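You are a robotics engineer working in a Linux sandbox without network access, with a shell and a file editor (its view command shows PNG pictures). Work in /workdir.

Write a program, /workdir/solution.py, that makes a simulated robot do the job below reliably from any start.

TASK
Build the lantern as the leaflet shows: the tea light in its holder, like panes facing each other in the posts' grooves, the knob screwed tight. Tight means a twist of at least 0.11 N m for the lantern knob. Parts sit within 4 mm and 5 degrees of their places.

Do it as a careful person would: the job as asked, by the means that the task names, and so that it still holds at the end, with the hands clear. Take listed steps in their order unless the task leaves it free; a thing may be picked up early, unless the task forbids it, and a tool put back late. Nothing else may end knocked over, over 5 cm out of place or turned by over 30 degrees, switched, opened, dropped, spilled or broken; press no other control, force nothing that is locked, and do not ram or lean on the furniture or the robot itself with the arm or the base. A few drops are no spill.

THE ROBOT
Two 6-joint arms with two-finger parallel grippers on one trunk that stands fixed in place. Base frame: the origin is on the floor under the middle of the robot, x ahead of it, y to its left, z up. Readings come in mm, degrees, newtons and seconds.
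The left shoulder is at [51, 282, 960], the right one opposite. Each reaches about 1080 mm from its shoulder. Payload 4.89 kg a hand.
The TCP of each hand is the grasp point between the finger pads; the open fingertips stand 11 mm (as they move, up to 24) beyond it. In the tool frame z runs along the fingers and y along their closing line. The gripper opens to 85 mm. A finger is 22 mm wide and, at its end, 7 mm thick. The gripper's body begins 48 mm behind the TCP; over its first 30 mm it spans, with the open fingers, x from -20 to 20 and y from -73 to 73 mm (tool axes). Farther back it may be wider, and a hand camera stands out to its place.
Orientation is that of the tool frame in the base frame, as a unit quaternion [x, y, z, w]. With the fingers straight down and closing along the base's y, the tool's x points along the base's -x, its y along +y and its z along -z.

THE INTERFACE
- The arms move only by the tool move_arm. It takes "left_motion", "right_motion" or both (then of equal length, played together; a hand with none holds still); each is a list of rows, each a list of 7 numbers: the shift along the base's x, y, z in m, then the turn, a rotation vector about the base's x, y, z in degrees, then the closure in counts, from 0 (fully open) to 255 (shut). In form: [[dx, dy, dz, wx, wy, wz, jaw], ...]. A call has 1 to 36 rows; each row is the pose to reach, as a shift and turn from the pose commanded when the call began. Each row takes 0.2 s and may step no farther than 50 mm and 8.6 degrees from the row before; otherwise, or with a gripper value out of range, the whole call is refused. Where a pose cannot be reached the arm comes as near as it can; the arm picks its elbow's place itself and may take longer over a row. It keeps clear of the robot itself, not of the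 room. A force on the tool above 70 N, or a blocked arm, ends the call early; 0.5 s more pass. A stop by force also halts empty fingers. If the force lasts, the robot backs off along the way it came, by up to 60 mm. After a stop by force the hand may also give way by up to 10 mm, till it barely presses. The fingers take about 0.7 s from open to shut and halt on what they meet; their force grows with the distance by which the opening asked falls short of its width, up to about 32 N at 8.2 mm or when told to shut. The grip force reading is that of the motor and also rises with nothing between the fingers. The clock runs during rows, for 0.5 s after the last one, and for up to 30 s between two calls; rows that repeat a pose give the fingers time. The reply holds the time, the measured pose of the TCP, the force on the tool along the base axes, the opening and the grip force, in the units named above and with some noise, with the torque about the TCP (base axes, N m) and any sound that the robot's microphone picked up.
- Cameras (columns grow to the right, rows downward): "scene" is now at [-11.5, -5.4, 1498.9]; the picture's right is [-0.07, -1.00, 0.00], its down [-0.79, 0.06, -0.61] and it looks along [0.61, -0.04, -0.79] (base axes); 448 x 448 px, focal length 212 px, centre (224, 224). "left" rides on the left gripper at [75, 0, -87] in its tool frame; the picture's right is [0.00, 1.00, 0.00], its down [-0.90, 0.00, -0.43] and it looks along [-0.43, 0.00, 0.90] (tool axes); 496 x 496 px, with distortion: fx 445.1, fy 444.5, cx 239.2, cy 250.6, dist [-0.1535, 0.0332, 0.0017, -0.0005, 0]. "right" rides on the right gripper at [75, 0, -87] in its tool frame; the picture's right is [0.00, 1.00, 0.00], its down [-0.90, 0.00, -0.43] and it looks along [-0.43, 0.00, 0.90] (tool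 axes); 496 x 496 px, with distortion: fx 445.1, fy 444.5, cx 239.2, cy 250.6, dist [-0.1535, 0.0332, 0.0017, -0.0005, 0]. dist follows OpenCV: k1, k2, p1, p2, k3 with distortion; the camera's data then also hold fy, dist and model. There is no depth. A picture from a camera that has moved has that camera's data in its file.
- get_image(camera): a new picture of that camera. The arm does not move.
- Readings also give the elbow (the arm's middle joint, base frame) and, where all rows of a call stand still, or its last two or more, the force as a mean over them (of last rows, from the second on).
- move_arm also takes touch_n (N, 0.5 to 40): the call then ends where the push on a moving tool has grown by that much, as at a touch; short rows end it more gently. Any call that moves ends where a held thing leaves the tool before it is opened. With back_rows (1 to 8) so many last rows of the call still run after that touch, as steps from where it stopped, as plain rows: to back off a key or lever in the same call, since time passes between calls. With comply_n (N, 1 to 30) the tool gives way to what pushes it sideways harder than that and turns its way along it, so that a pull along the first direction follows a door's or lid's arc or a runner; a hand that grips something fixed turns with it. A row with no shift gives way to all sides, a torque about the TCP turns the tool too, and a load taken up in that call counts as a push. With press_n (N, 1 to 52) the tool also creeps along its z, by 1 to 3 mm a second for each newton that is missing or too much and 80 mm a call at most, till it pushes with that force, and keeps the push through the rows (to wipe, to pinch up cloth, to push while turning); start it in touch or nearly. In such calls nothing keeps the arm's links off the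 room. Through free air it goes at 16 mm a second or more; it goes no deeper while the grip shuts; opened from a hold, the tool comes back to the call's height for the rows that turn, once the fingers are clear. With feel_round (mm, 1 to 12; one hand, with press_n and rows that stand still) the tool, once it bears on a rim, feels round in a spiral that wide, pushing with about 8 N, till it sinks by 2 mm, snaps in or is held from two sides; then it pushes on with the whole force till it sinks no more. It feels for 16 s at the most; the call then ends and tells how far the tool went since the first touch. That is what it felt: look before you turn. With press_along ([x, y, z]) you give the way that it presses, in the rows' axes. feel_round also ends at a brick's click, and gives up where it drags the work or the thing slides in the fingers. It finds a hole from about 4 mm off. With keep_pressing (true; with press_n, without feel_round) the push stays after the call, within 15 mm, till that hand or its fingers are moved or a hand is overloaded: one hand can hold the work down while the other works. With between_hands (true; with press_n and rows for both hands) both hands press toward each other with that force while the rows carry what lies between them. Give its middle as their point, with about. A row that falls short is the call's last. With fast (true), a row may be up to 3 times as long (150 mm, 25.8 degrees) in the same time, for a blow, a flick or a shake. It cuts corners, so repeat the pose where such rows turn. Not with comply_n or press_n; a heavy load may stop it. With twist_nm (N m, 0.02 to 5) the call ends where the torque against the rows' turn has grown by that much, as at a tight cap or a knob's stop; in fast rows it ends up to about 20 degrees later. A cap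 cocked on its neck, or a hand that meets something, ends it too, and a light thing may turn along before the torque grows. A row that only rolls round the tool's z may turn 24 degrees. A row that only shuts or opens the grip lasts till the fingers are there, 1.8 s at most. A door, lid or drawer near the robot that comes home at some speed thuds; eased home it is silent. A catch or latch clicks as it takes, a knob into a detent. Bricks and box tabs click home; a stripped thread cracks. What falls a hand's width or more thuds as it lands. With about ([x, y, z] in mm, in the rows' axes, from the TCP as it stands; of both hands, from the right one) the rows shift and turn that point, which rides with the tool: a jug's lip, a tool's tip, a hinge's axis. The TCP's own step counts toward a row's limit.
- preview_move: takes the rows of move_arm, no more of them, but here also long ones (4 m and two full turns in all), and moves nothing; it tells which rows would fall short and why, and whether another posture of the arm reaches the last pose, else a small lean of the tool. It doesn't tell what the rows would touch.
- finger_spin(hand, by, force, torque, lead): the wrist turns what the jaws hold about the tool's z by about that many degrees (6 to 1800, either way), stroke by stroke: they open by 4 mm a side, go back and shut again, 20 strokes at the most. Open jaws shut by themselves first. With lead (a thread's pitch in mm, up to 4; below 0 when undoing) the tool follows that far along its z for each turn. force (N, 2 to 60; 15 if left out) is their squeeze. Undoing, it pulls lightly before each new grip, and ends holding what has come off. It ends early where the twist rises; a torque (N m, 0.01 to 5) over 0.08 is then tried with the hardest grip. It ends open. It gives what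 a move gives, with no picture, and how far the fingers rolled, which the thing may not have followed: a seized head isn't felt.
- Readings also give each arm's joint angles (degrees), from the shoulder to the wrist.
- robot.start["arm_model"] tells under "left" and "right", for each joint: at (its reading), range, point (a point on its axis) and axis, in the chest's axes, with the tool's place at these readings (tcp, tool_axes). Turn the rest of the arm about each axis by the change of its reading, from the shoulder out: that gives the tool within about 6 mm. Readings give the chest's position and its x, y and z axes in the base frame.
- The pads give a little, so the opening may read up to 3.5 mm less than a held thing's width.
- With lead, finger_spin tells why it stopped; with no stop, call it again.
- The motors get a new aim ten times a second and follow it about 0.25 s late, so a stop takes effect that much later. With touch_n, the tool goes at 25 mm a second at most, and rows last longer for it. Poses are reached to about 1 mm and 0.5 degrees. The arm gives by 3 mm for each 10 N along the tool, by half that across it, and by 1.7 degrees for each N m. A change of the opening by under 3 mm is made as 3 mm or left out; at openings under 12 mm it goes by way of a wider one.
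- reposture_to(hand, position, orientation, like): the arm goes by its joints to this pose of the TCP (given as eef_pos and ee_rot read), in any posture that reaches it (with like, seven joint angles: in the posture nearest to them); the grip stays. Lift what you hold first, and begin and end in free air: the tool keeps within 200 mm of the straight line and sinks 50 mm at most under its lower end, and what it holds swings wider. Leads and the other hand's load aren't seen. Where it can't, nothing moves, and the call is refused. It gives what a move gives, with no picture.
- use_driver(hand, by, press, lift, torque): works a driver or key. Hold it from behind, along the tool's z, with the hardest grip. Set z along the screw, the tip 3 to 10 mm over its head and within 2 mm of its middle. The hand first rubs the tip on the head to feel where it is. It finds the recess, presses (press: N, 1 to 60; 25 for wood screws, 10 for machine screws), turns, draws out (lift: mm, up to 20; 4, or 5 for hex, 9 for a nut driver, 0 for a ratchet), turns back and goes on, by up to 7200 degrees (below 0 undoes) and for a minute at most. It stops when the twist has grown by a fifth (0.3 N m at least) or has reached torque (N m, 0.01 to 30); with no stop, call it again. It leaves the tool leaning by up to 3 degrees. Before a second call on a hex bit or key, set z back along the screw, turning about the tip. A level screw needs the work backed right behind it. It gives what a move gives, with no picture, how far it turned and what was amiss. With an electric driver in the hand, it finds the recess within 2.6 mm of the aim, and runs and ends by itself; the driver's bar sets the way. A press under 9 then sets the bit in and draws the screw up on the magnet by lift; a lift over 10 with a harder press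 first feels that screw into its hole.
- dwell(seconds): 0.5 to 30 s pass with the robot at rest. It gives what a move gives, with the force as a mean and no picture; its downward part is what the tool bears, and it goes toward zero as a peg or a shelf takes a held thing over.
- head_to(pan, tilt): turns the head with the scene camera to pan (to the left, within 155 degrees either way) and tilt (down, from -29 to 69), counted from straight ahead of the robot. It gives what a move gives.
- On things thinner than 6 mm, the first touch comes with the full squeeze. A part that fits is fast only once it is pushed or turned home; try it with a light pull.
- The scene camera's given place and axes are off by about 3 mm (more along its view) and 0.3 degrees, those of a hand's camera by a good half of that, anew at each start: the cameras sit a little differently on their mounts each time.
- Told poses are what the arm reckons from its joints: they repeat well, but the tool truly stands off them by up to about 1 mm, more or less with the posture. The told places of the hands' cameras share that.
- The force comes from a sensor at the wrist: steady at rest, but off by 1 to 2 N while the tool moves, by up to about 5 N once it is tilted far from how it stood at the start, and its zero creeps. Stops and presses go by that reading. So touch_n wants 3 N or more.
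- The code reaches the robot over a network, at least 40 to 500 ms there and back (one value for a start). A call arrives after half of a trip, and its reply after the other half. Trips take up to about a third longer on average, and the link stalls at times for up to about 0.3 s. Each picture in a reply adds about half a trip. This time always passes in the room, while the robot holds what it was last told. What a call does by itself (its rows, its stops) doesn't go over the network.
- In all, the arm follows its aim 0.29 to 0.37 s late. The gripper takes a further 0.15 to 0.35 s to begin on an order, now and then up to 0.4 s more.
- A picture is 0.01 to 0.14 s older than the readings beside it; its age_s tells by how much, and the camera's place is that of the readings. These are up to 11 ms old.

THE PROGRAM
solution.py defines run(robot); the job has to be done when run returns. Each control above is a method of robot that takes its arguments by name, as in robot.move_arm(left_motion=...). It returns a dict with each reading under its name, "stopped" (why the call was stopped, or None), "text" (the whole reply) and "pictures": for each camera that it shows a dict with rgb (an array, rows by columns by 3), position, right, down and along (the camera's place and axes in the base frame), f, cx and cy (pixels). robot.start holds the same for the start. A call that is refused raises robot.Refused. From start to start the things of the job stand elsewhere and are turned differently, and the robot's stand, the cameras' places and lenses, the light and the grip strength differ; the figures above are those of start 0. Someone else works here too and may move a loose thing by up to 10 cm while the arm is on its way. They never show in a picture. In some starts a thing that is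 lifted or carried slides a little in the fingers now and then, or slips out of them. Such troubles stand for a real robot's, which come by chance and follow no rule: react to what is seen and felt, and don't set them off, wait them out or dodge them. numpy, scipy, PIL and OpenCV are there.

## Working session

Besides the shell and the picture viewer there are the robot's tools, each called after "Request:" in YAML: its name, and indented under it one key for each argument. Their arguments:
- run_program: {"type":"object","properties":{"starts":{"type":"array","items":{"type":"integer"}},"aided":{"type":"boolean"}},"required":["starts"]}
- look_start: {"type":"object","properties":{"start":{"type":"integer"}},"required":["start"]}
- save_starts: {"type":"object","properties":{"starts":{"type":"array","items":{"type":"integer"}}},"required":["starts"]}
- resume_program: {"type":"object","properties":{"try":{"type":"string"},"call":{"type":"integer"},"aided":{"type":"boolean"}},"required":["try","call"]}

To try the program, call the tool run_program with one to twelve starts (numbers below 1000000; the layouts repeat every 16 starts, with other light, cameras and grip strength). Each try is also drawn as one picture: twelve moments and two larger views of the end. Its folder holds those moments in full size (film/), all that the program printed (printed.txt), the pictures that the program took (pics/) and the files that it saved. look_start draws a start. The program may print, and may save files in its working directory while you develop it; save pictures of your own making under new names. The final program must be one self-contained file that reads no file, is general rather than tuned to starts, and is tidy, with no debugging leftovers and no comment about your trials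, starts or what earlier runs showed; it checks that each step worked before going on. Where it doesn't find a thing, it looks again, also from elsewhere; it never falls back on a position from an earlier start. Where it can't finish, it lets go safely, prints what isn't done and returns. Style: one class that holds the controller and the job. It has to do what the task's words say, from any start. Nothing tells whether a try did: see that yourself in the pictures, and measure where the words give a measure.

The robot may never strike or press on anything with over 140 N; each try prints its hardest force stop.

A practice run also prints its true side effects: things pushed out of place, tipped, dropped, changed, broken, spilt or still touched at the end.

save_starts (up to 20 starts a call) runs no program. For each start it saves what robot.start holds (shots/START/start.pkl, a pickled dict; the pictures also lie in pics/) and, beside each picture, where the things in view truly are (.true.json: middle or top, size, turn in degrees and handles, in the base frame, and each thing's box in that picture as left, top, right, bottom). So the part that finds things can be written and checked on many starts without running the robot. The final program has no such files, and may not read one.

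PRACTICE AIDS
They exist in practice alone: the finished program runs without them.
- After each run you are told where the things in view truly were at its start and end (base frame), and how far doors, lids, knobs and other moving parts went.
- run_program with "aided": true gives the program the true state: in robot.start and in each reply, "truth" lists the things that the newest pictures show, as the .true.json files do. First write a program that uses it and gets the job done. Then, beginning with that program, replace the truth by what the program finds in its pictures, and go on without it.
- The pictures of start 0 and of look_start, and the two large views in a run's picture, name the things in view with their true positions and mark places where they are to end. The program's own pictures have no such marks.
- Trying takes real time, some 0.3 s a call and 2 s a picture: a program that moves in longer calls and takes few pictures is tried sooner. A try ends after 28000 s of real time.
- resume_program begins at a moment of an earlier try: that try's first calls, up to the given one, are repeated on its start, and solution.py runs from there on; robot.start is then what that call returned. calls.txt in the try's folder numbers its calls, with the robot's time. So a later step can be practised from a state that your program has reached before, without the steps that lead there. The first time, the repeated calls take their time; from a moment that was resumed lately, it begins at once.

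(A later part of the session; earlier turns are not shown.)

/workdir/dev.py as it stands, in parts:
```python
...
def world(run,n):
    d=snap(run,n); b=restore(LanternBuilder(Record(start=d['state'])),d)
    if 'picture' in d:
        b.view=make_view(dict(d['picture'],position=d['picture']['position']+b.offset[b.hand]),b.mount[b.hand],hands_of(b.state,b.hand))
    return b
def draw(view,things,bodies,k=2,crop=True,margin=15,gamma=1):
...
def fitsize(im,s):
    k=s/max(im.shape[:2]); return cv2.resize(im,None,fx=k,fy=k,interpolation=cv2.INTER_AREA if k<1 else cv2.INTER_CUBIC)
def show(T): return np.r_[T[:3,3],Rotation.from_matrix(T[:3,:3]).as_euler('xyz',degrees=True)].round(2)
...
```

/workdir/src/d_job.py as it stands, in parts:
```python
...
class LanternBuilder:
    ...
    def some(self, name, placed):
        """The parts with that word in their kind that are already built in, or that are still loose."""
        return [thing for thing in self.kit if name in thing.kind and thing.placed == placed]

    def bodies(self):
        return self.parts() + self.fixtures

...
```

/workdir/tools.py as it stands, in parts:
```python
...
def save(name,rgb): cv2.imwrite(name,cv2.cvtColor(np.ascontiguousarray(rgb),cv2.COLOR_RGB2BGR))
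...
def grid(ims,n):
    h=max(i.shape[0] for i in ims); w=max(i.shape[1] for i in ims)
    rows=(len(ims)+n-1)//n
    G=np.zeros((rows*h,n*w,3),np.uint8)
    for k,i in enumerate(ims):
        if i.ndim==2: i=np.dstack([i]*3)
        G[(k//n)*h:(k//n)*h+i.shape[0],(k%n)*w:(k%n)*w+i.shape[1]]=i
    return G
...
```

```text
[769] v83 hover [-0.05 -0.37 -0.02] [ 0.66 -0.02  0.18]
[772] v83 tap [-1.46 -1.06  0.  ] height 9.3 [-1.71 -1.13] [1.1 0.1 2. ]
[775] v83 hover [-0.06 -0.22 -0.42] [ 0.66 -0.02 -0.27]
[778] v83 tap [-0.56 -1.71  0.  ] height 9.3 [-0.82 -1.79] [0.8 0.6 1.5]
[781] v83 hover [ 0.43  0.24 -0.33] [ 0.78 -0.01 -0.27]
[784] v83 tap [ 0.56 -1.71  0.  ] height 9.4 [ 0.68 -1.64] [ 0.6 -0.5  2.2]
[787] v83 hover [-0.16 -0.17 -0.52] [ 0.43 -0.02  0.3 ]
[790] v83 tap [ 1.46 -1.06  0.  ] height 9.2 [ 1.19 -1.13] [0.5 0.1 0.8]
TROUBLE the frame would not go in
[792] == mark end calls 361 real 1109

start 53: the program ran to its end; ended at 618 s after 355 calls; force stops 0; side effects: none; picture: runs/013_start53/film.png
truly, at the start (base frame, mm): tea light holder middle [615.0, -235.0, 776.0], turned -90.0 degrees; battery tea light middle [565.0, 7.0, 790.0], turned -55.0 degrees; lantern post middle [605.0, 55.0, 836.0], turned 0.0 degrees; lantern post middle [605.0, 110.0, 836.0], turned -90.0 degrees; lantern post middle [605.0, 165.0, 836.0], turned 180.0 degrees; lantern post middle [605.0, 220.0, 836.0], turned -90.0 degrees; berry pane middle [716.0, 235.0, 821.0], turned -90.0 degrees; blue flower pane middle [716.0, 100.0, 821.0], turned -90.0 degrees; berry pane middle [776.0, 100.0, 821.0], turned -90.0 degrees; blue flower pane middle [776.0, 235.0, 821.0], turned -90.0 degrees; lantern top frame middle [607.0, -355.0, 777.0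], turned -90.0 degrees; lantern roof middle [775.0, -355.0, 803.0], turned -90.0 degrees; lantern knob middle [861.0, -236.0, 774.0], turned 108.0 degrees; lantern base middle [680.0, -100.0, 783.0], turned -90.0 degrees; lantern work board middle [685.0, -100.0, 775.0], turned -90.0 degrees; 34 mm flat brush middle [728.0, 602.0, 774.0], turned -155.0 degrees
truly, at the end (base frame, mm): tea light holder middle [680.0, -100.0, 800.0], turned -90.0 degrees; battery tea light middle [679.0, -100.0, 817.0], turned -55.0 degrees; lantern post middle [630.0, -151.0, 842.0], turned 0.0 degrees; lantern post middle [730.0, -50.0, 842.0], turned 180.0 degrees; lantern post middle [730.0, -150.0, 842.0], turned 90.0 degrees; lantern post middle [630.0, -50.0, 842.0], turned -90.0 degrees; berry pane middle [730.0, -100.0, 845.0], turned -90.0 degrees; blue flower pane middle [681.0, -151.0, 845.0], turned -180.0 degrees; berry pane middle [630.0, -101.0, 845.0], turned -90.0 degrees; blue flower pane middle [680.0, -50.0, 845.0], turned 0.0 degrees; lantern top frame middle [681.0, -100.0, 908.0], turned -90.0 degrees; lantern roof middle [680.0, -100.0, 943.0], turned -90.0 degrees; lantern knob middle [680.0, -100.0, 987.0], turned 123.0 degrees; lantern base middle [680.0, -100.0, 783.0], turned -90.0 degrees; lantern work board middle [685.0, -100.0, 775.0], turned -90.0 degrees; lantern leaflet middle [1010.0, 32.0, 893.0], turned -84.0 degrees
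truly, parts that move: drying box door turns from 0 (shut) to 110 (open) degrees: 0 at the start, 0 to 0 on the way, 0 at the end
b calls 354 real 819
TROUBLE QH6154 Qhull precision error: Initial simplex is flat (facet 1 is coplanar with the interior point)

While executing:  | qhull i Qt
Options selected for Qhull 2020.2.r 2020/08/31:
  run-id 1526114811  incidence  Qtriangulate  _pre-merge  _zero-centrum
  _max-width 1.8e+03  Error-roundoff 1e+03  _one-merge 7e+03
  _near-inside 3.5e+04  Visible-distance 2e+03  U-max-coplanar 2e+03
  Width-outside 4e+03  _wide-facet 1.2e+04  _maxoutside 8e+03

The input to qhull appears to be less than 3 dimensional, or a
computation has overflowed.

Qhull could not construct a clearly convex simplex from points:
- p4(v4): 1.1e+18 -9e+02 2.8e+02
- p2(v3): 1.1e+18 9e+02   -20
- p1(v2): 1.1e+18 -9e+02   -20
- p0(v1): 1.1e+18 -9e+02   -20

The center point is coplanar with a facet, or a vertex is coplanar
with a neighboring facet.  The maximum round off error for
computing distances is 1e+03.  The center point, facets and distances
to the center point are as follows:

center point 1.123e+18     -450       55

facet p2 p1 p0 distance=   75
facet p4 p1 p0 distance= 4.5e+02
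facet p4 p2 p0 distance=   63
facet p4 p2 p1 distance=   92

These points either have a maximum or minimum x-coordinate, or
they maximize the determinant for k coordinates.  Trial points
are first selected from points that maximize a coordinate.

The min and max coordinates for each dimension are:
  0:  1.123e+18  1.123e+18  difference=  256
  1:      -900       900  difference= 1800
  2:       -20       280  difference=  300

If the input should be full dimensional, you have several options that
may determine an initial simplex:
  - use 'QJ'  to joggle the input and make it full dimensional
  - use 'QbB' to scale the points to the unit cube
  - use 'QR0' to randomly rotate the input for different maximum points
  - use 'Qs'  to search all points for the initial simplex
  - use 'En'  to specify a maximum roundoff error less than 1e+03.
  - trace execution with 'T3' to see the determinant for each point.

If the input is lower dimensional:
  - use 'QJ' to joggle the input and make it full dimensional
  - use 'Qbk:0Bk:0' to delete coordinate k from the input.  You should
    pick the coordinate with the least range.  The hull will have the
    correct topology.
  - determine the flat containing the points, rotate the points
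    into a coordinate plane, and delete the other coordinates.
  - add one or more points to make the input full dimensional.

[617] == mark end calls 355 real 820

start 54: the program ran to its end; ended at 404 s after 218 calls; force stops 0; side effects: none; picture: runs/013_start54/film.png
truly, at the start (base frame, mm): tea light holder middle [715.0, -235.0, 776.0], turned -90.0 degrees; battery tea light middle [795.0, -235.0, 790.0], turned -90.0 degrees; lantern post middle [705.0, 55.0, 836.0], turned 0.0 degrees; lantern post middle [705.0, 110.0, 836.0], turned -90.0 degrees; lantern post middle [705.0, 165.0, 836.0], turned 180.0 degrees; lantern post middle [705.0, 220.0, 836.0], turned -90.0 degrees; berry pane middle [816.0, 235.0, 821.0], turned -90.0 degrees; blue flower pane middle [816.0, 100.0, 821.0], turned -90.0 degrees; berry pane middle [876.0, 100.0, 821.0], turned -90.0 degrees; blue flower pane middle [876.0, 235.0, 821.0], turned -90.0 degrees; lantern top frame middle [707.0, -355.0, 777.0], turned -90.0 degrees; lantern roof middle [958.0, -422.0, 802.0], turned 98.0 degrees; lantern knob middle [976.0, -246.0, 774.0], turned -112.0 degrees; lantern base middle [780.0, -100.0, 783.0], turned -90.0 degrees; lantern work board middle [785.0, -100.0, 775.0], turned -90.0 degrees; 34 mm flat brush middle [828.0, 602.0, 774.0], turned -155.0 degrees
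truly, at the end (base frame, mm): tea light holder middle [780.0, -100.0, 800.0], turned -90.0 degrees; battery tea light middle [779.0, -100.0, 817.0], turned -90.0 degrees; lantern post middle [705.0, 55.0, 836.0], turned 0.0 degrees; lantern post middle [830.0, -50.0, 842.0], turned 180.0 degrees; lantern post middle [830.0, -150.0, 842.0], turned 90.0 degrees; lantern post middle [705.0, 220.0, 836.0], turned -90.0 degrees; berry pane middle [816.0, 235.0, 821.0], turned -90.0 degrees; blue flower pane middle [816.0, 100.0, 821.0], turned -90.0 degrees; berry pane middle [876.0, 100.0, 821.0], turned -90.0 degrees; blue flower pane middle [876.0, 235.0, 821.0], turned -90.0 degrees; lantern top frame middle [707.0, -355.0, 777.0], turned -90.0 degrees; lantern roof middle [959.0, -422.0, 802.0], turned 98.0 degrees; lantern knob middle [976.0, -246.0, 774.0], turned -112.0 degrees
truly, parts that move: drying box door turns from 0 (shut) to 110 (open) degrees: 0 at the start, 0 to 0 on the way, 0 at the end
  0.5]
[302] v50 hover [0.41 0.45 0.03] [ 0.22 -0.07 -0.16]
[303] v50 hover [ 0.41 -0.65 -0.17] [ 0.22 -0.07 -0.16]
[305] v50 hover [-0.29  0.25 -0.37] [ 0.22 -0.07 -0.16]
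[307] v50 tap [0.45 0.78 0.  ] height 18.4 [-0.04  1.33] [ 0.1 -0.7  0.8]
[309] v50 hover [ 0.37 -1.11 -0.17] [-0.36  0.05  0.4 ]
[310] v50 hover [ 0.47  0.19 -0.27] [-0.36  0.05  0.4 ]
[311] v50 hover [ 0.17 -1.1   0.63] [-0.36  0.05  0.29]
[312] v50 hover [-0.28 -0.21  0.13] [-0.36 -0.07  0.4 ]
[315] v50 tap [-0.45  0.78  0.  ] height 17.8 [-1.18  0.42] [-0.2 -0.7  1.1]
[317] v50 hover [0.62 0.93 0.23] [ 0.22  0.05 -0.16]
[318] v50 hover [-0.18 -0.27  0.33] [ 0.22  0.05 -0.16]
[320] v50 tap [-0.9  0.   0. ] height 17.3 [-1.58  0.28] [-0.4 -0.7  1. ]
[323] v50 hover [ 0.17  0.21 -0.17] [ 0.22  0.05 -0.28]
[325] v50 tap [-0.45 -0.78  0.  ] height 18.6 [-0.18 -0.37] [ 0.1 -0.8  1.2]
[327] v50 hover [ 0.17 -1.5  -0.37] [-0.48  0.05  0.4 ]
[328] v50 hover [ 0.17 -0.35  0.13] [-0.36  0.05  0.4 ]
[331] v50 tap [ 0.45 -0.78  0.  ] height 18.6 [ 0.62 -0.83] [-0.1 -0.6  1.3]
[333] v50 hover [0.27 0.33 0.13] [ 0.22 -0.07 -0.28]
[335] v50 tap [1.8 0.  0. ] height 18.6 [2.27 0.23] [-0.1 -0.8  1. ]
[337] v50 hover [-0.19  0.37 -0.67] [ 0.22 -0.07 -0.28]
[340] v50 tap [1.46 1.06 0.  ] height 18.5 [1.17 1.53] [-0.1 -0.6  1.2]
[342] v50 hover [ 0.06 -0.94  0.03] [-0.36  0.05  0.4 ]
[343] v50 hover [ 0.06  0.06 -0.17] [-0.36  0.05  0.4 ]
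[345] v50 tap [0.56 1.71 0.  ] height 18.7 [0.62 1.67] [-0.1 -0.7  1.1]
[347] v50 hover [0.32 0.1  0.23] [ 0.21 -0.07  0.29]
[350] v50 tap [-0.56  1.71  0.  ] height 18.7 [-0.44  2.21] [-0.1 -0.9  1.3]
[352] v50 hover [-0.13 -0.57 -0.27] [-0.13  0.05 -0.17]
[353] v50 hover [ 0.07 -0.26  0.33] [-0.35  0.05 -0.17]
[355] v50 tap [-1.46  1.06  0.  ] height 17.4 [-1.69  0.15] [-0.3 -1.   1.2]
[357] v50 hover [-0.78  0.52  0.13] [ 0.22  0.05 -0.05]
[359] v50 hover [0.22 0.58 0.43] [ 0.1   0.05 -0.16]
[360] v50 hover [0.22 0.63 0.03] [ 0.22  0.05 -0.16]
[361] v50 hover [ 0.42 -0.47 -0.37] [ 0.22  0.05 -0.16]
[368] v50 tap [-1.8  0.   0. ] height 0.7 [-2.08 -0.57] [-0.3 -0.6  1.5]
[371] v51 placed post 0.91 [-0.34  1.54  1.14  0.4  -0.08 -0.49]
[371] v51 plan post left 8 [874.63 288.06 899.62 179.82   0.05  98.57] [729.14 -50.56 774.8   -0.12  -0.08 -90.1 ]
[381] v52 sight post 0.47 [ 4.84 -9.39 -0.03  0.43 -0.43 -6.43]
[400] v56 found again post 1.3214120172209354 [249.13 -31.16 -14.4   -0.27   1.59  -6.29]
TROUBLE the post is out of reach
[400] == mark end calls 218 real 512

start 55: the program ran to its end; ended at 689 s after 328 calls; force stops 0; side effects: lantern pane3 is still touched; picture: runs/013_start55/film.png
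truly, at the start (base frame, mm): tea light holder middle [655.0, 53.0, 776.0], turned -83.0 degrees; battery tea light middle [803.0, 107.0, 790.0], turned 143.0 degrees; lantern post middle [705.0, 155.0, 836.0], turned 0.0 degrees; lantern post middle [705.0, 210.0, 836.0], turned -90.0 degrees; lantern post middle [705.0, 265.0, 836.0], turned 180.0 degrees; lantern post middle [705.0, 320.0, 836.0], turned -90.0 degrees; berry pane middle [816.0, 335.0, 821.0], turned -90.0 degrees; blue flower pane middle [816.0, 200.0, 821.0], turned -90.0 degrees; berry pane middle [876.0, 200.0, 821.0], turned -90.0 degrees; blue flower pane middle [876.0, 335.0, 821.0], turned -90.0 degrees; lantern top frame middle [707.0, -255.0, 777.0], turned -90.0 degrees; lantern roof middle [947.0, -208.0, 803.0], turned -176.0 degrees; lantern knob middle [939.0, 2.0, 783.0], turned -117.0 degrees; lantern base middle [780.0, 0.0, 783.0], turned -90.0 degrees; lantern work board middle [785.0, 0.0, 775.0], turned -90.0 degrees
truly, at the end (base frame, mm): tea light holder middle [779.0, 0.0, 800.0], turned -83.0 degrees; battery tea light middle [779.0, 1.0, 817.0], turned -172.0 degrees; lantern post middle [830.0, -50.0, 842.0], turned 90.0 degrees; lantern post middle [730.0, -50.0, 842.0], turned 0.0 degrees; lantern post middle [730.0, 50.0, 842.0], turned -90.0 degrees; lantern post middle [830.0, 51.0, 843.0], turned -180.0 degrees; blue flower pane middle [818.0, 200.0, 821.0], turned -90.0 degrees; berry pane middle [878.0, 200.0, 821.0], turned -90.0 degrees; blue flower pane middle [831.0, -1.0, 958.0], turned -90.0 degrees; lantern top frame middle [707.0, -255.0, 777.0], turned -90.0 degrees; lantern roof middle [947.0, -208.0, 803.0], turned -176.0 degrees; lantern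 knob middle [939.0, 2.0, 783.0], turned -117.0 degrees; lantern base middle [780.0, 0.0, 783.0], turned -90.0 degrees; lantern work board middle [785.0, 0.0, 775.0], turned -90.0 degrees; lantern leaflet middle [1088.0, 121.0, 893.0], turned -89.0 degrees; drying box door middle [1151.0, -276.0, 887.0], turned to 0.0 degrees (shut 0.0, open 110.0)
truly, parts that move: drying box door turns from 0 (shut) to 110 (open) degrees: 0 at the start, 0 to 0 on the way, 0 at the end
1 0.9]
[492] v59 hover [-0.77  0.32 -0.76] [ 0.31  0.35 -0.24]
[493] v59 hover [-0.29  0.52  0.73] [ 0.31  0.19 -0.22]
[494] v59 hover [-0.09  0.32 -0.17] [ 0.31  0.19 -0.22]
[504] v59 tap [-0.45 -0.78  0.  ] height 8.8 [-0.38 -1.2 ] [-0.2  0.5  0.6]
[509] v59 hover [-0.22  0.07  0.25] [-0.18 -0.14 -0.28]
[519] v59 tap [ 0.45 -0.78  0.  ] height 8.5 [ 0.83 -0.41] [-0.1  0.4  0.7]
[524] v59 hover [0.19 0.23 0.03] [ 0.31 -0.1   0.28]
[534] v59 tap [1.8 0.  0. ] height 8.8 [1.29 0.15] [ 0.3 -0.3  1.1]
[539] v59 hover [-0.67 -0.56  0.04] [0.23 0.3  0.25]
[540] v59 hover [0.37 0.78 0.33] [0.31 0.22 0.26]
[541] v59 hover [ 0.13 -0.16 -0.16] [0.23 0.3  0.25]
[551] v59 tap [1.46 1.06 0.  ] height 8.9 [1.79 0.69] [ 0.6 -0.3  1. ]
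[556] v59 hover [ 0.11 -0.26 -0.04] [-0.26 -0.22 -0.28]
[565] v59 tap [0.56 1.71 0.  ] height 8.9 [0.97 0.75] [-0.1 -0.9  0.6]
[570] v59 hover [-0.83  1.33 -0.06] [0.15 0.05 0.19]
[572] v59 hover [ 0.07  0.33 -0.36] [0.15 0.05 0.19]
[582] v59 tap [-0.56  1.71  0.  ] height 8.6 [-0.09  1.57] [ 0.1 -0.4  1. ]
[586] v59 hover [-0.54 -0.1   0.54] [0.15 0.06 0.27]
[588] v59 hover [-0.54  0.5   0.24] [0.15 0.06 0.27]
[589] v59 hover [-0.54  0.3   0.14] [0.15 0.06 0.27]
[590] v59 hover [-0.34  0.3  -0.26] [0.15 0.06 0.27]
[601] v59 tap [-1.46  1.06  0.  ] height 9.0 [-0.49  0.77] [ 0.4 -0.1  0.6]
[606] v59 hover [-0.22  0.22 -0.76] [ 0.07 -0.06 -0.21]
[615] v59 tap [-1.8  0.   0. ] height 8.8 [-1.87 -0.03] [1.2 0.7 0.5]
[620] v59 hover [-0.55  0.27 -0.06] [ 0.07 -0.06 -0.29]
[622] v59 hover [-0.49  0.41  0.04] [ 0.15  0.02 -0.29]
[623] v59 hover [ 0.75 -0.23 -0.06] [ 0.07 -0.06 -0.29]
[624] v59 hover [-0.45 -0.23 -0.06] [ 0.07 -0.06 -0.29]
[634] v59 tap [-1.46 -1.06  0.  ] height 8.8 [-1.44 -1.22] [ 1.1 -0.4  0.8]
[638] v59 hover [-0.37 -0.53  0.13] [ 0.15 -0.26  0.3 ]
[640] v59 hover [-0.17  0.77 -0.37] [ 0.15 -0.26  0.3 ]
[641] v59 hover [-0.56 -0.43 -0.16] [ 0.15 -0.1   0.28]
[642] v59 hover [0.34 0.17 0.04] [ 0.15 -0.1   0.28]
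[652] v59 tap [-0.56 -1.71  0.  ] height 8.7 [-0.03 -1.52] [-0.1  0.   0.4]
[657] v59 hover [-0.57  0.28  0.04] [ 0.15  0.35 -0.24]
[658] v59 hover [-0.27 -0.72 -0.06] [ 0.15  0.35 -0.24]
[659] v59 hover [-0.09  0.27  0.34] [ 0.15  0.19 -0.22]
[670] v59 tap [ 0.56 -1.71  0.  ] height 8.6 [ 0.48 -1.32] [0.  0.1 1.1]
[675] v59 hover [-0.23 -0.28  0.23] [ 0.15 -0.14 -0.2 ]
[685] v59 tap [ 1.46 -1.06  0.  ] height 8.7 [ 1.42 -1.42] [ 0.4 -0.1  0.2]
TROUBLE the blue pane would not go in
[689] == mark end calls 328 real 1085

start 56: the program ran to its end; ended at 183 s after 84 calls; force stops 0; side effects: none; picture: runs/013_start56/film.png
truly, at the start (base frame, mm): tea light holder middle [696.0, -102.0, 776.0], turned 121.0 degrees; battery tea light middle [845.0, -285.0, 790.0], turned -90.0 degrees; lantern post middle [755.0, 5.0, 836.0], turned 0.0 degrees; lantern post middle [755.0, 60.0, 836.0], turned -90.0 degrees; lantern post middle [755.0, 115.0, 836.0], turned 180.0 degrees; lantern post middle [755.0, 170.0, 836.0], turned -90.0 degrees; berry pane middle [866.0, 185.0, 821.0], turned -90.0 degrees; blue flower pane middle [866.0, 50.0, 821.0], turned -90.0 degrees; berry pane middle [926.0, 50.0, 821.0], turned -90.0 degrees; blue flower pane middle [926.0, 185.0, 821.0], turned -90.0 degrees; lantern top frame middle [757.0, -405.0, 777.0], turned -90.0 degrees; lantern roof middle [990.0, -401.0, 803.0], turned -78.0 degrees; lantern base middle [830.0, -150.0, 783.0], turned -90.0 degrees; lantern work board middle [835.0, -150.0, 775.0], turned -90.0 degrees
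truly, at the end (base frame, mm): tea light holder middle [830.0, -150.0, 800.0], turned 121.0 degrees; battery tea light middle [842.0, -261.0, 790.0], turned -82.0 degrees; lantern post middle [755.0, 5.0, 836.0], turned 0.0 degrees; lantern post middle [755.0, 60.0, 836.0], turned -90.0 degrees; lantern post middle [755.0, 115.0, 836.0], turned 180.0 degrees; lantern post middle [755.0, 170.0, 836.0], turned -90.0 degrees; berry pane middle [866.0, 185.0, 821.0], turned -90.0 degrees; blue flower pane middle [866.0, 50.0, 821.0], turned -90.0 degrees; berry pane middle [926.0, 50.0, 821.0], turned -90.0 degrees; blue flower pane middle [926.0, 185.0, 821.0], turned -90.0 degrees; lantern top frame middle [757.0, -405.0, 777.0], turned -90.0 degrees; lantern roof middle [990.0, -401.0, 803.0], turned -78.0 degrees; lantern knob middle [932.0, -77.0, 783.0], turned -180.0 degrees; lantern base middle [830.0, -150.0, 783.0], turned -90.0 degrees; lantern work board middle [835.0, -150.0, 775.0], turned -90.0 degrees; lantern leaflet middle [1146.0, -24.0, 893.0], turned -92.0 degrees
truly, parts that move: drying box door turns from 0 (shut) to 110 (open) degrees: 0 at the start, 0 to 0 on the way, 0 at the end
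[126] == mark survey calls 52 real 146
[126] v18 plan holder right 5 [ 696.93 -103.11  798.04 -179.99    0.81 -165.  ] [ 830.73 -150.92  792.69   -0.12    0.03   -0.07]
[149] v19 sight holder 0.96 [-0.91  0.45 -0.67 -0.27  0.52  0.01]
[151] v20 sight holder 0.92 [ 0.32  0.02  0.06  0.08 -0.21  0.  ]
[153] v21 sight holder 0.9 [-0.23  0.04 -0.09 -0.05  0.27  0.  ]
[156] v21 gap 42.4 [-0.3 -0.5 -0.5] 33.8
[160] v22 grip 0.96 [-0.   -0.45 -0.16  0.18 -0.35 -0.06] foot [-0.13 -0.52 -0.16] offset [ 0.1  -0.23  0.39]
[160] v22 grip 0.96 [-0.07 -0.48 -0.04  0.04 -0.48  0.06] foot [-0.25 -0.49 -0.04] offset [ 0.1  -0.23  0.39]
[161] v23 grip 0.97 [ 0.01 -0.12  0.42  0.06 -0.   -0.13] foot [ 0.   -0.14  0.42] offset [ 0.04 -0.11  0.34]
[161] v23 grip 0.97 [-0.07 -0.11  0.56  0.09 -0.14 -0.23] foot [-0.13 -0.14  0.56] offset [ 0.04 -0.11  0.34]
[162] v23 hover [ 0.26 -0.33 -0.28] [-0.21  0.12  0.19]
[165] v23 tap [0. 0. 0.] height -0.2 [ 0.07 -0.25] [-0.3 -0.4 -0.3]
[168] v24 placed holder 0.94 [ 0.11 -0.2  -0.04  0.16 -0.33  1.6 ]
[168] == mark set_holder calls 72 real 196
[168] v24 plan light right 0 [ 846.09 -286.03  805.25 -179.86   -0.07  180.  ] [ 830.73 -150.92  795.49   -0.12    0.03   -0.07]
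[172] v25 sight light 0.98 [-0.38  0.05  0.05 -0.23  0.17  0.  ]
[173] v26 sight light 0.91 [-0.36 -0.03  0.17  0.11 -0.06  0.  ]
[177] v27 sight light 0.81 [ 0.03 -0.02 -0.01 -0.05 -0.04  0.  ]
[179] v27 gap 37.6 [-0.4 -1.3  1.8] 33.9
   !! 83 stopped in row 6 (right hand): the held thing left the tool; the commanded pose is now the measured one []
TROUBLE the right hand did not get through (stopped in row 6 (right hand): the held thing left the tool; the commanded pose is now the measured one)
[183] == mark end calls 84 real 218

start 57: the program ran to its end; ended at 853 s after 381 calls; force stops 0; side effects: none; picture: runs/013_start57/film.png
truly, at the start (base frame, mm): tea light holder middle [660.0, 60.0, 776.0], turned 77.0 degrees; battery tea light middle [695.0, -185.0, 790.0], turned -90.0 degrees; lantern post middle [605.0, 105.0, 836.0], turned 0.0 degrees; lantern post middle [605.0, 160.0, 836.0], turned -90.0 degrees; lantern post middle [605.0, 215.0, 836.0], turned 180.0 degrees; lantern post middle [605.0, 270.0, 836.0], turned -90.0 degrees; berry pane middle [716.0, 285.0, 821.0], turned -90.0 degrees; blue flower pane middle [716.0, 150.0, 821.0], turned -90.0 degrees; berry pane middle [776.0, 150.0, 821.0], turned -90.0 degrees; blue flower pane middle [776.0, 285.0, 821.0], turned -90.0 degrees; lantern top frame middle [607.0, -305.0, 777.0], turned -90.0 degrees; lantern roof middle [869.0, -247.0, 800.0], turned -79.0 degrees; lantern knob middle [799.0, -43.0, 783.0], turned -141.0 degrees; lantern base middle [680.0, -50.0, 783.0], turned -90.0 degrees; 34 mm flat brush middle [728.0, 652.0, 774.0], turned -155.0 degrees; lantern work board middle [685.0, -50.0, 775.0], turned -90.0 degrees
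truly, at the end (base frame, mm): tea light holder middle [680.0, -50.0, 800.0], turned 122.0 degrees; battery tea light middle [679.0, -50.0, 817.0], turned -91.0 degrees; lantern post middle [629.0, -99.0, 842.0], turned -2.0 degrees; lantern post middle [731.0, -1.0, 842.0], turned 179.0 degrees; lantern post middle [729.0, -101.0, 842.0], turned 89.0 degrees; lantern post middle [631.0, 1.0, 842.0], turned -92.0 degrees; berry pane middle [630.0, -49.0, 845.0], turned -90.0 degrees; blue flower pane middle [679.0, -100.0, 845.0], turned 0.0 degrees; berry pane middle [730.0, -51.0, 845.0], turned -90.0 degrees; blue flower pane middle [681.0, 0.0, 845.0], turned 0.0 degrees; lantern top frame middle [680.0, -50.0, 908.0], turned -92.0 degrees; lantern roof middle [680.0, -50.0, 943.0], turned -91.0 degrees; lantern knob middle [680.0, -50.0, 981.0], turned 69.0 degrees
truly, parts that move: drying box door turns from 0 (shut) to 110 (open) degrees: 0 at the start, 0 to 0 on the way, 0 at the end
p 0.95 [ 0.13 -0.01 -0.12  0.04 -0.06 -0.01] foot [ 0.08 -0.05 -0.12] offset [0. 0. 0.]
[576] v89 hover [-0.72 -0.05 -0.21] [ 0.03  0.43 -0.13]
[578] v89 hover [-0.52  0.05 -0.21] [ 0.03  0.43 -0.13]
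[579] v89 hover [ 0.08 -0.05 -0.01] [ 0.03  0.43 -0.13]
[584] v89 tap [0. 0. 0.] height -0.7 [0.51 0.15] [ 1.2 -0.1 -1.4]
[587] v90 placed roof 0.92 [ 0.72 -0.08 -1.13  0.02  0.12 -0.04]
[587] == mark set_roof calls 325 real 782
[587] v90 plan knob right 27 [802.9  -42.92 803.71 179.42   8.24  -0.08] [ 682.39  -49.24  972.14   -0.13    0.13 -150.14]
[599] v91 sight knob 0.9 [-0.05 -0.65 -0.24  0.25 -0.15  0.  ]
[601] v92 sight knob 0.9 [ 0.    0.32 -0.16  0.18  0.24  0.  ]
[605] v93 sight knob 0.95 [-0.48 -0.18 -0.05  0.01  0.    0.  ]
[607] v93 gap 27.5 [ 1.6  0.2 -0.5] 29.6
[617] v94 grip 0.89 [-2.11 -0.37  0.75 -0.03 -0.58 -0.02] foot [-2.38 -0.36  0.77] offset [-0.08  0.03  0.32]
[617] v94 grip 0.9 [-2.61 -0.33  1.48  0.12 -0.78  0.06] foot [-2.97 -0.39  1.51] offset [-0.08  0.03  0.32]
[619] v95 grip 0.92 [-0.19  0.21  0.4  -0.13  0.14 -0.03] foot [-0.12  0.27  0.4 ] offset [ 0.21 -0.03 -0.02]
[619] v95 grip 0.93 [-0.31  0.23  0.62 -0.1  -0.02  0.14] foot [-0.32  0.27  0.62] offset [ 0.21 -0.03 -0.02]
[620] v95 hover [-0.27 -0.97 -0.45] [0.01 0.34 0.19]
[621] v95 hover [-0.17  0.53  0.15] [0.01 0.34 0.19]
[623] v95 hover [-0.07 -0.47 -0.45] [0.01 0.34 0.19]
[625] v95 tap [0. 0. 0.] height 3.8 [ 0.03 -0.57] [ 1.   0.  -1.3]
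[627] v95 hover [ 0.19  0.35 -0.51] [ 0.05 -0.24  0.17]
[632] v95 tap [0.9 0.  0. ] height -0.0 [0.99 0.65] [ 0.9 -0.1 -1.6]
[635] v96 placed knob 0.89 [-0.79 -0.32  0.04  0.02  0.48 -0.13]
[635] == mark set_knob calls 352 real 834
[638] v97 sight knob 0.89 [ 0.37 -0.44 -0.01  0.09  0.23  0.  ]
[682] v98 spin 540.0 None 3.9 [682.78 -49.23 909.56   0.14  -0.22  -0.51]
[726] v99 spin 540.0 None 2.3 [683.21 -49.66 909.4    0.12  -0.24  -0.51]
[770] v100 spin 540.0 None 1.0 [683.32 -49.31 909.41   0.13  -0.22  -0.17]
[814] v101 spin 540.0 None -0.7 [682.02 -50.19 909.45   0.14  -0.18  -1.49]
   !! 373 the twist at the wrist rose to the torque asked for []
[831] v102 spin 1.0 the twist at the wrist rose to the torque asked for -0.5 [681.33 -50.46 909.43   0.07  -0.04  -2.21]
   !! 377 the twist at the wrist rose to the torque asked for []
[847] v103 spin 1.0 the twist at the wrist rose to the torque asked for -0.5 [681.28 -50.32 909.15   0.06  -0.08  -0.64]
[853] == mark tighten_knob calls 381 real 1135
[853] == mark end calls 381 real 1135

start 58: the program ran to its end; ended at 927 s after 382 calls; force stops 0; side effects: none; picture: runs/013_start58/film.png
truly, at the start (base frame, mm): tea light holder middle [715.0, -185.0, 776.0], turned -90.0 degrees; battery tea light middle [639.0, -5.0, 790.0], turned 156.0 degrees; lantern post middle [705.0, 105.0, 836.0], turned 0.0 degrees; lantern post middle [705.0, 160.0, 836.0], turned -90.0 degrees; lantern post middle [705.0, 215.0, 836.0], turned 180.0 degrees; lantern post middle [705.0, 270.0, 836.0], turned -90.0 degrees; berry pane middle [816.0, 285.0, 821.0], turned -90.0 degrees; blue flower pane middle [816.0, 150.0, 821.0], turned -90.0 degrees; berry pane middle [876.0, 150.0, 821.0],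 turned -90.0 degrees; blue flower pane middle [876.0, 285.0, 821.0], turned -90.0 degrees; lantern top frame middle [707.0, -305.0, 777.0], turned -90.0 degrees; lantern roof middle [875.0, -305.0, 803.0], turned -90.0 degrees; lantern knob middle [910.0, -134.0, 783.0], turned 149.0 degrees; lantern base middle [780.0, -50.0, 783.0], turned -90.0 degrees; lantern work board middle [785.0, -50.0, 775.0], turned -90.0 degrees
truly, at the end (base frame, mm): tea light holder middle [779.0, -50.0, 800.0], turned -90.0 degrees; battery tea light middle [779.0, -49.0, 817.0], turned 156.0 degrees; lantern post middle [830.0, -100.0, 842.0], turned 91.0 degrees; lantern post middle [730.0, 1.0, 842.0], turned -89.0 degrees; lantern post middle [830.0, 0.0, 842.0], turned -180.0 degrees; lantern post middle [730.0, -100.0, 842.0], turned 0.0 degrees; berry pane middle [730.0, -49.0, 845.0], turned -90.0 degrees; blue flower pane middle [780.0, 1.0, 845.0], turned 0.0 degrees; berry pane middle [830.0, -50.0, 845.0], turned -90.0 degrees; blue flower pane middle [780.0, -100.0, 845.0], turned 0.0 degrees; lantern top frame middle [780.0, -50.0, 908.0], turned 0.0 degrees; lantern roof middle [780.0, -50.0, 943.0], turned -91.0 degrees; lantern knob middle [780.0, -50.0, 981.0], turned 147.0 degrees
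truly, parts that move: drying box door turns from 0 (shut) to 110 (open) degrees: 0 at the start, 0 to 0 on the way, 0 at the end
0.02 0.48 0.27] offset [ 0.29 -0.    0.03]
[652] v93 grip 0.97 [ 0.08  0.65  0.29  0.13 -0.07 -0.07] foot [0.01 0.52 0.29] offset [ 0.29 -0.    0.03]
[654] v93 hover [-0.47  0.65 -0.56] [ 0.34  0.34 -0.39]
[655] v93 hover [0.63 0.55 0.34] [ 0.34  0.34 -0.39]
[657] v93 hover [-0.27  0.05 -0.16] [ 0.34  0.34 -0.39]
[662] v93 tap [0. 0. 0.] height -1.0 [ 0.29 -0.31] [ 0.6 -0.8 -0.8]
[665] v94 placed roof 0.97 [ 0.31 -0.54 -0.99  0.07  0.24 -0.36]
[665] == mark set_roof calls 331 real 923
[665] v94 plan knob right 13 [ 910.69 -133.26  803.82 -179.37    0.   -165.  ] [779.85 -50.22 972.34   0.13  -0.03  -0.18]
[671] v95 sight knob 0.94 [-0.06 -0.29 -0.23  0.   -0.19  0.  ]
[673] v96 sight knob 0.95 [ 0.37  0.24 -0.12  0.4  -0.14  0.  ]
[678] v97 sight knob 0.93 [-0.03 -0.05 -0.03  0.01 -0.03  0.  ]
[680] v97 gap 28.1 [ 0.4 -0.6  1.5] 26.9
[686] v98 grip 0.99 [-0.18  0.71 -0.11 -0.11 -0.71  0.18] foot [-0.52  0.76 -0.11] offset [ 0.21 -0.06 -0.04]
[686] v98 grip 0.98 [-0.18  0.7  -0.1  -0.13 -0.72 -0.12] foot [-0.52  0.77 -0.1 ] offset [ 0.21 -0.06 -0.04]
[688] v99 grip 0.92 [-0.11  0.29 -0.    0.06 -0.08  0.01] foot [-0.14  0.26 -0.  ] offset [ 0.02  0.07 -0.21]
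[688] v99 grip 0.92 [-0.04  0.26 -0.08 -0.11 -0.11  0.11] foot [-0.1   0.32 -0.09] offset [ 0.02  0.07 -0.21]
[690] v99 hover [-0.82  0.45 -0.63] [0.36 0.11 0.06]
[691] v99 hover [ 0.28 -0.75  0.07] [0.36 0.11 0.06]
[693] v99 hover [-0.62  0.45  0.47] [0.36 0.11 0.06]
[694] v99 hover [ 0.29 -0.55  0.17] [ 0.36  0.11 -0.06]
[698] v99 tap [0. 0. 0.] height -0.1 [ 0.76 -0.11] [ 0.4 -0.3  1.2]
[701] v100 placed knob 0.76 [ 0.52 -0.03 -0.25  0.43 -0.19  0.96]
[701] == mark set_knob calls 353 real 968
[704] v101 sight knob 0.88 [ 0.44  0.33  0.07  0.06 -0.23  0.  ]
[751] v102 spin 540.0 None 4.2 [780.27 -48.95 909.27   0.11  -0.13  -1.64]
[796] v103 spin 540.0 None 2.6 [780.31 -48.31 909.21   0.07  -0.15  -1.19]
[841] v104 spin 540.0 None 1.2 [779.61 -47.75 909.69   0.06  -0.18  -0.82]
[886] v105 spin 540.0 None -0.3 [780.34 -48.29 909.49   0.07  -0.16  -1.35]
   !! 374 the twist at the wrist rose to the torque asked for []
[903] v106 spin 9.0 the twist at the wrist rose to the torque asked for -0.3 [781.07 -48.87 909.41   0.05  -0.03  -0.79]
   !! 378 the twist at the wrist rose to the torque asked for []
[921] v107 spin 6.0 the twist at the wrist rose to the torque asked for -0.4 [780.33 -48.71 909.51   0.09  -0.03  -1.31]
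[927] == mark tighten_knob calls 382 real 1292
[927] == mark end calls 382 real 1292

start 59: the program ran to its end; ended at 828 s after 365 calls; force stops 0; side effects: none; picture: runs/013_start59/film.png
truly, at the start (base frame, mm): tea light holder middle [665.0, -235.0, 776.0], turned -90.0 degrees; battery tea light middle [626.0, -46.0, 790.0], turned -64.0 degrees; lantern post middle [655.0, 55.0, 836.0], turned 0.0 degrees; lantern post middle [655.0, 110.0, 836.0], turned -90.0 degrees; lantern post middle [655.0, 165.0, 836.0], turned 180.0 degrees; lantern post middle [655.0, 220.0, 836.0], turned -90.0 degrees; berry pane middle [766.0, 235.0, 821.0], turned -90.0 degrees; blue flower pane middle [766.0, 100.0, 821.0], turned -90.0 degrees; berry pane middle [826.0, 100.0, 821.0], turned -90.0 degrees; blue flower pane middle [826.0, 235.0, 821.0], turned -90.0 degrees; lantern top frame middle [657.0, -355.0, 777.0], turned -90.0 degrees; lantern roof middle [897.0, -400.0, 803.0], turned -157.0 degrees; lantern knob middle [894.0, -92.0, 783.0], turned 131.0 degrees; lantern base middle [730.0, -100.0, 783.0], turned -90.0 degrees; lantern work board middle [735.0, -100.0, 775.0], turned -90.0 degrees
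truly, at the end (base frame, mm): tea light holder middle [730.0, -100.0, 800.0], turned -90.0 degrees; battery tea light middle [729.0, -100.0, 817.0], turned -50.0 degrees; lantern post middle [679.0, -149.0, 842.0], turned -2.0 degrees; lantern post middle [781.0, -51.0, 842.0], turned 178.0 degrees; lantern post middle [779.0, -151.0, 842.0], turned 89.0 degrees; lantern post middle [681.0, -49.0, 842.0], turned -91.0 degrees; berry pane middle [731.0, -50.0, 845.0], turned -1.0 degrees; blue flower pane middle [780.0, -101.0, 845.0], turned -91.0 degrees; berry pane middle [729.0, -150.0, 845.0], turned -1.0 degrees; blue flower pane middle [680.0, -99.0, 845.0], turned -91.0 degrees; lantern top frame middle [730.0, -100.0, 908.0], turned -92.0 degrees; lantern roof middle [730.0, -100.0, 943.0], turned 179.0 degrees; lantern knob middle [730.0, -100.0, 981.0], turned 100.0 degrees
truly, parts that move: drying box door turns from 0 (shut) to 110 (open) degrees: 0 at the start, 0 to 0 on the way, 0 at the end
  0.14 -0.1  -0.25  0.05] foot [-0.27  0.94  0.14] offset [0.06 0.   0.01]
[560] v88 grip 0.98 [-0.04  0.84  0.15 -0.11 -0.24  0.05] foot [-0.28  0.94  0.15] offset [0.06 0.   0.01]
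[562] v89 grip 0.98 [ 0.2  -0.2   0.22 -0.08  0.03 -0.01] foot [ 0.23 -0.12  0.22] offset [0. 0. 0.]
[562] v89 grip 0.98 [ 0.21 -0.2   0.22 -0.08  0.03 -0.01] foot [ 0.23 -0.12  0.21] offset [0. 0. 0.]
[563] v89 hover [ 0.03 -0.13 -0.46] [ 0.08 -0.04  0.1 ]
[568] v89 tap [0. 0. 0.] height -1.2 [ 0.3  -0.44] [-0.3  0.4  0.3]
[571] v90 placed roof 0.9 [ 0.26 -0.16 -0.71  0.37  0.14  0.14]
[571] == mark set_roof calls 316 real 766
[571] v90 plan knob right 11 [ 894.03  -91.39  803.84 -179.96   -0.07 -135.  ] [729.16 -98.76 971.28   0.13   0.03 -29.76]
[576] v91 sight knob 0.94 [-0.43  0.26 -0.32  0.11 -0.05 -0.  ]
[578] v92 sight knob 0.88 [ 0.05 -0.36 -0.15  0.19 -0.29  0.  ]
[582] v93 sight knob 0.73 [-0.03  0.44 -0.1   0.01  0.11  0.  ]
[584] v93 gap 27.9 [ 0.3  0.5 -0.1] 33.3
[589] v94 grip 0.94 [-0.42  0.74  0.94 -0.03 -0.53 -0.1 ] foot [-0.67  0.75  0.94] offset [-0.01  0.2   0.13]
[589] v94 grip 0.94 [-0.54  0.71  1.14 -0.07 -0.6   0.4 ] foot [-0.83  0.74  1.14] offset [-0.01  0.2   0.13]
[591] v95 grip 0.9 [-0.35  0.32  0.17 -0.05 -0.11 -0.02] foot [-0.41  0.34  0.17] offset [-0.02 -0.2  -0.16]
[591] v95 grip 0.9 [-0.36  0.3   0.19 -0.13 -0.14 -0.02] foot [-0.42  0.36  0.18] offset [-0.02 -0.2  -0.16]
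[592] v95 hover [ 0.13  0.76 -0.03] [0.04 0.01 0.06]
[594] v95 hover [0.13 0.36 0.17] [0.04 0.01 0.06]
[597] v95 tap [0. 0. 0.] height 0.1 [0.35 0.01] [0.2 0.6 0.4]
[600] v96 placed knob 0.72 [ 0.16  0.07  0.    0.04 -0.12  0.4 ]
[600] == mark set_knob calls 336 real 804
[603] v97 sight knob 0.92 [ 0.46  0.11 -0.08  0.03 -0.15  0.  ]
[650] v98 spin 540.0 None 4.0 [728.62 -98.73 908.39   0.04  -0.15  -0.27]
[696] v99 spin 540.0 None 2.5 [728.3  -98.56 908.16   0.    -0.14  -0.37]
[743] v100 spin 540.0 None 1.1 [729.26 -98.12 908.32   0.04  -0.19  -0.96]
[789] v101 spin 540.0 None -0.4 [729.72 -98.49 908.4    0.1   -0.17  -1.81]
   !! 357 the twist at the wrist rose to the torque asked for []
[806] v102 spin 5.0 the twist at the wrist rose to the torque asked for -0.4 [729.84 -98.68 908.24   0.07  -0.05  -0.28]
   !! 361 the twist at the wrist rose to the torque asked for []
[822] v103 spin 5.0 the twist at the wrist rose to the torque asked for -0.4 [729.81 -98.58 908.16   0.07  -0.02  -0.65]
[828] == mark tighten_knob calls 365 real 1107
[828] == mark end calls 365 real 1107
```

```bash
cd /workdir; for s in 49 52 53 54 55; do echo "=== $s"; grep -n -E "plan|placed|found|TROUBLE" runs/013_start$s/printed.txt | tail -4 | cut -c1-200; done; echo; grep -n -A16 "plan red pane left" runs/013_start49/printed.txt | tail -22 | cut -c1-170
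```

```text
=== 49
102:[364] v59 plan blue pane right 32 [868.19  -0.86 867.74 177.35   7.99 -90.15] [ 880.15 -198.66  792.94    0.      0.     90.24]
116:[426] v65 placed blue pane 0.99 [ 0.19  0.58  0.17  0.38 -0.28  0.21]
117:[426] v65 plan red pane left 50 [ 868.46  130.42  865.27 -176.51   32.07   91.74] [ 830.18 -149.2   792.94    0.      0.   -179.02]
182:TROUBLE the red pane would not go in
=== 52
130:[567] v72 plan red pane left 5 [716.49 336.25 867.89 178.66  -0.11  90.49] [629.89   0.58 792.63   0.     0.    90.17]
142:[620] v78 placed red pane 0.99 [ 0.36 -0.3   0.2  -0.15  0.12 -0.2 ]
144:[620] v78 plan frame right 13 [ 607.67 -201.56  793.86 -179.16   -0.42  179.81] [679.49   1.33 898.63   0.03   0.07  -0.08]
197:TROUBLE the frame would not go in
=== 53
190:TROUBLE QH6154 Qhull precision error: Initial simplex is flat (facet 1 is coplanar with the interior point)
196:  _near-inside 3.5e+04  Visible-distance 2e+03  U-max-coplanar 2e+03
208:The center point is coplanar with a facet, or a vertex is coplanar
244:    into a coordinate plane, and delete the other coordinates.
=== 54
104:[371] v51 placed post 0.91 [-0.34  1.54  1.14  0.4  -0.08 -0.49]
105:[371] v51 plan post left 8 [874.63 288.06 899.62 179.82   0.05  98.57] [729.14 -50.56 774.8   -0.12  -0.08 -90.1 ]
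107:[400] v56 found again post 1.3214120172209354 [249.13 -31.16 -14.4   -0.27   1.59  -6.29]
108:TROUBLE the post is out of reach
=== 55
83:[338] v48 plan post left 5 [704.83 209.13 892.38 179.65  -0.25  90.96] [729.64 -51.12 775.3   -0.09   0.02  -0.1 ]
95:[375] v54 placed post 0.86 [-0.67 -0.26  0.82  0.05 -0.03 -1.53]
98:[375] v54 plan blue pane left 24 [877.23 336.64 868.23 179.48   7.87  90.17] [828.82  -1.05 793.2    0.     0.    89.86]
163:TROUBLE the blue pane would not go in

117:[426] v65 plan red pane left 50 [ 868.46  130.42  865.27 -176.51   32.07   91.74] [ 830.18 -149.2   792.94    0.      0.   -179.02]
118-[439] v66 sight red pane 1.0 [ 4.4  -1.07 -0.44 -3.03 -0.04  0.25]
119-[440] v67 sight red pane 0.93 [-2.17 -0.5  -0.06  1.19  0.   -0.15]
120-[445] v68 sight red pane 0.91 [-0.92 -1.47  0.01  0.6   0.   -0.02]
121-[447] v68 gap 3.3 [-1.6 -0.3  0.8] 17.1
122-[456] v69 grip 0.94 [-0.89  0.96 -0.01 -0.13 -0.75 -0.51] foot [-1.82  0.64  0.71] offset [-0.25  0.17 -0.03]
123-[456] v69 grip 0.91 [-1.88  1.03 -1.95 -0.12 -2.71 -0.56] foot [-5.32  0.67  0.59] offset [-0.25  0.17 -0.03]
124-[458] v70 grip 0.94 [-0.76  0.04 -0.24 -0.02 -0.63 -0.16] foot [-1.56 -0.08  0.34] offset [-0.24 -0.04 -0.09]
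125-[458] v70 grip 0.9 [-1.8   0.07 -1.13 -0.04 -2.05 -0.18] foot [-4.41 -0.04  0.74] offset [-0.24 -0.04 -0.09]
126-[459] v70 hover [ 0.46 -0.08  0.23] [-0.08 -0.12  0.06]
127-[462] v70 tap [0. 0. 0.] height 114.5 [-0.96  0.71] [ 0.7 -0.1  0.3]
128-[464] v70 hover [ 1.13 -0.74  0.62] [-0.07 -0.34 -0.41]
129-[465] v70 hover [ 0.05 -0.72 -0.17] [-0.18 -0.23 -0.44]
130-[466] v70 hover [0.54 0.44 0.32] [-0.15 -0.34 -0.55]
131-[467] v70 hover [ 0.25 -0.72 -0.37] [-0.18 -0.23 -0.44]
132-[470] v70 tap [0.9 0.  0. ] height 114.0 [ 0.95 -0.62] [ 0.7 -0.9  1.1]
133-[472] v70 hover [-0.01  0.81  0.76] [0.5  0.13 0.1 ]
```

```bash
cd /workdir && grep "tap" runs/013_start49/printed.txt | tail -17 | head -5 | cut -c1-170; python3 - <<'E'
from dev import *
b=world('013_start49',70); c=world('013_start49',71)
ims=[fitsize(draw(w.view,[w.held]+w.some('post',True),w.bodies(),k=2,crop=False),700) for w in (b,c)]
save('tmp/a.png',grid(ims,2))
print(show(c.held.pose), show(b.held.pose))
E
```

```text
[462] v70 tap [0. 0. 0.] height 114.5 [-0.96  0.71] [ 0.7 -0.1  0.3]
[470] v70 tap [0.9 0.  0. ] height 114.0 [ 0.95 -0.62] [ 0.7 -0.9  1.1]
[480] v70 tap [0.45 0.78 0.  ] height 74.3 [0.44 1.04] [2.8 0.5 2.4]
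[491] v70 tap [-0.45  0.78  0.  ] height 86.6 [0.35 1.08] [ 1.8 -0.2  2.1]
[501] v70 tap [-0.9  0.   0. ] height 86.2 [-0.56  0.53] [ 1.8 -1.   1.1]
[ 831.53 -150.39  914.17    0.28    0.23 -179.12] [ 830.05 -148.67  918.72    0.02    0.07 -179.1 ]
```

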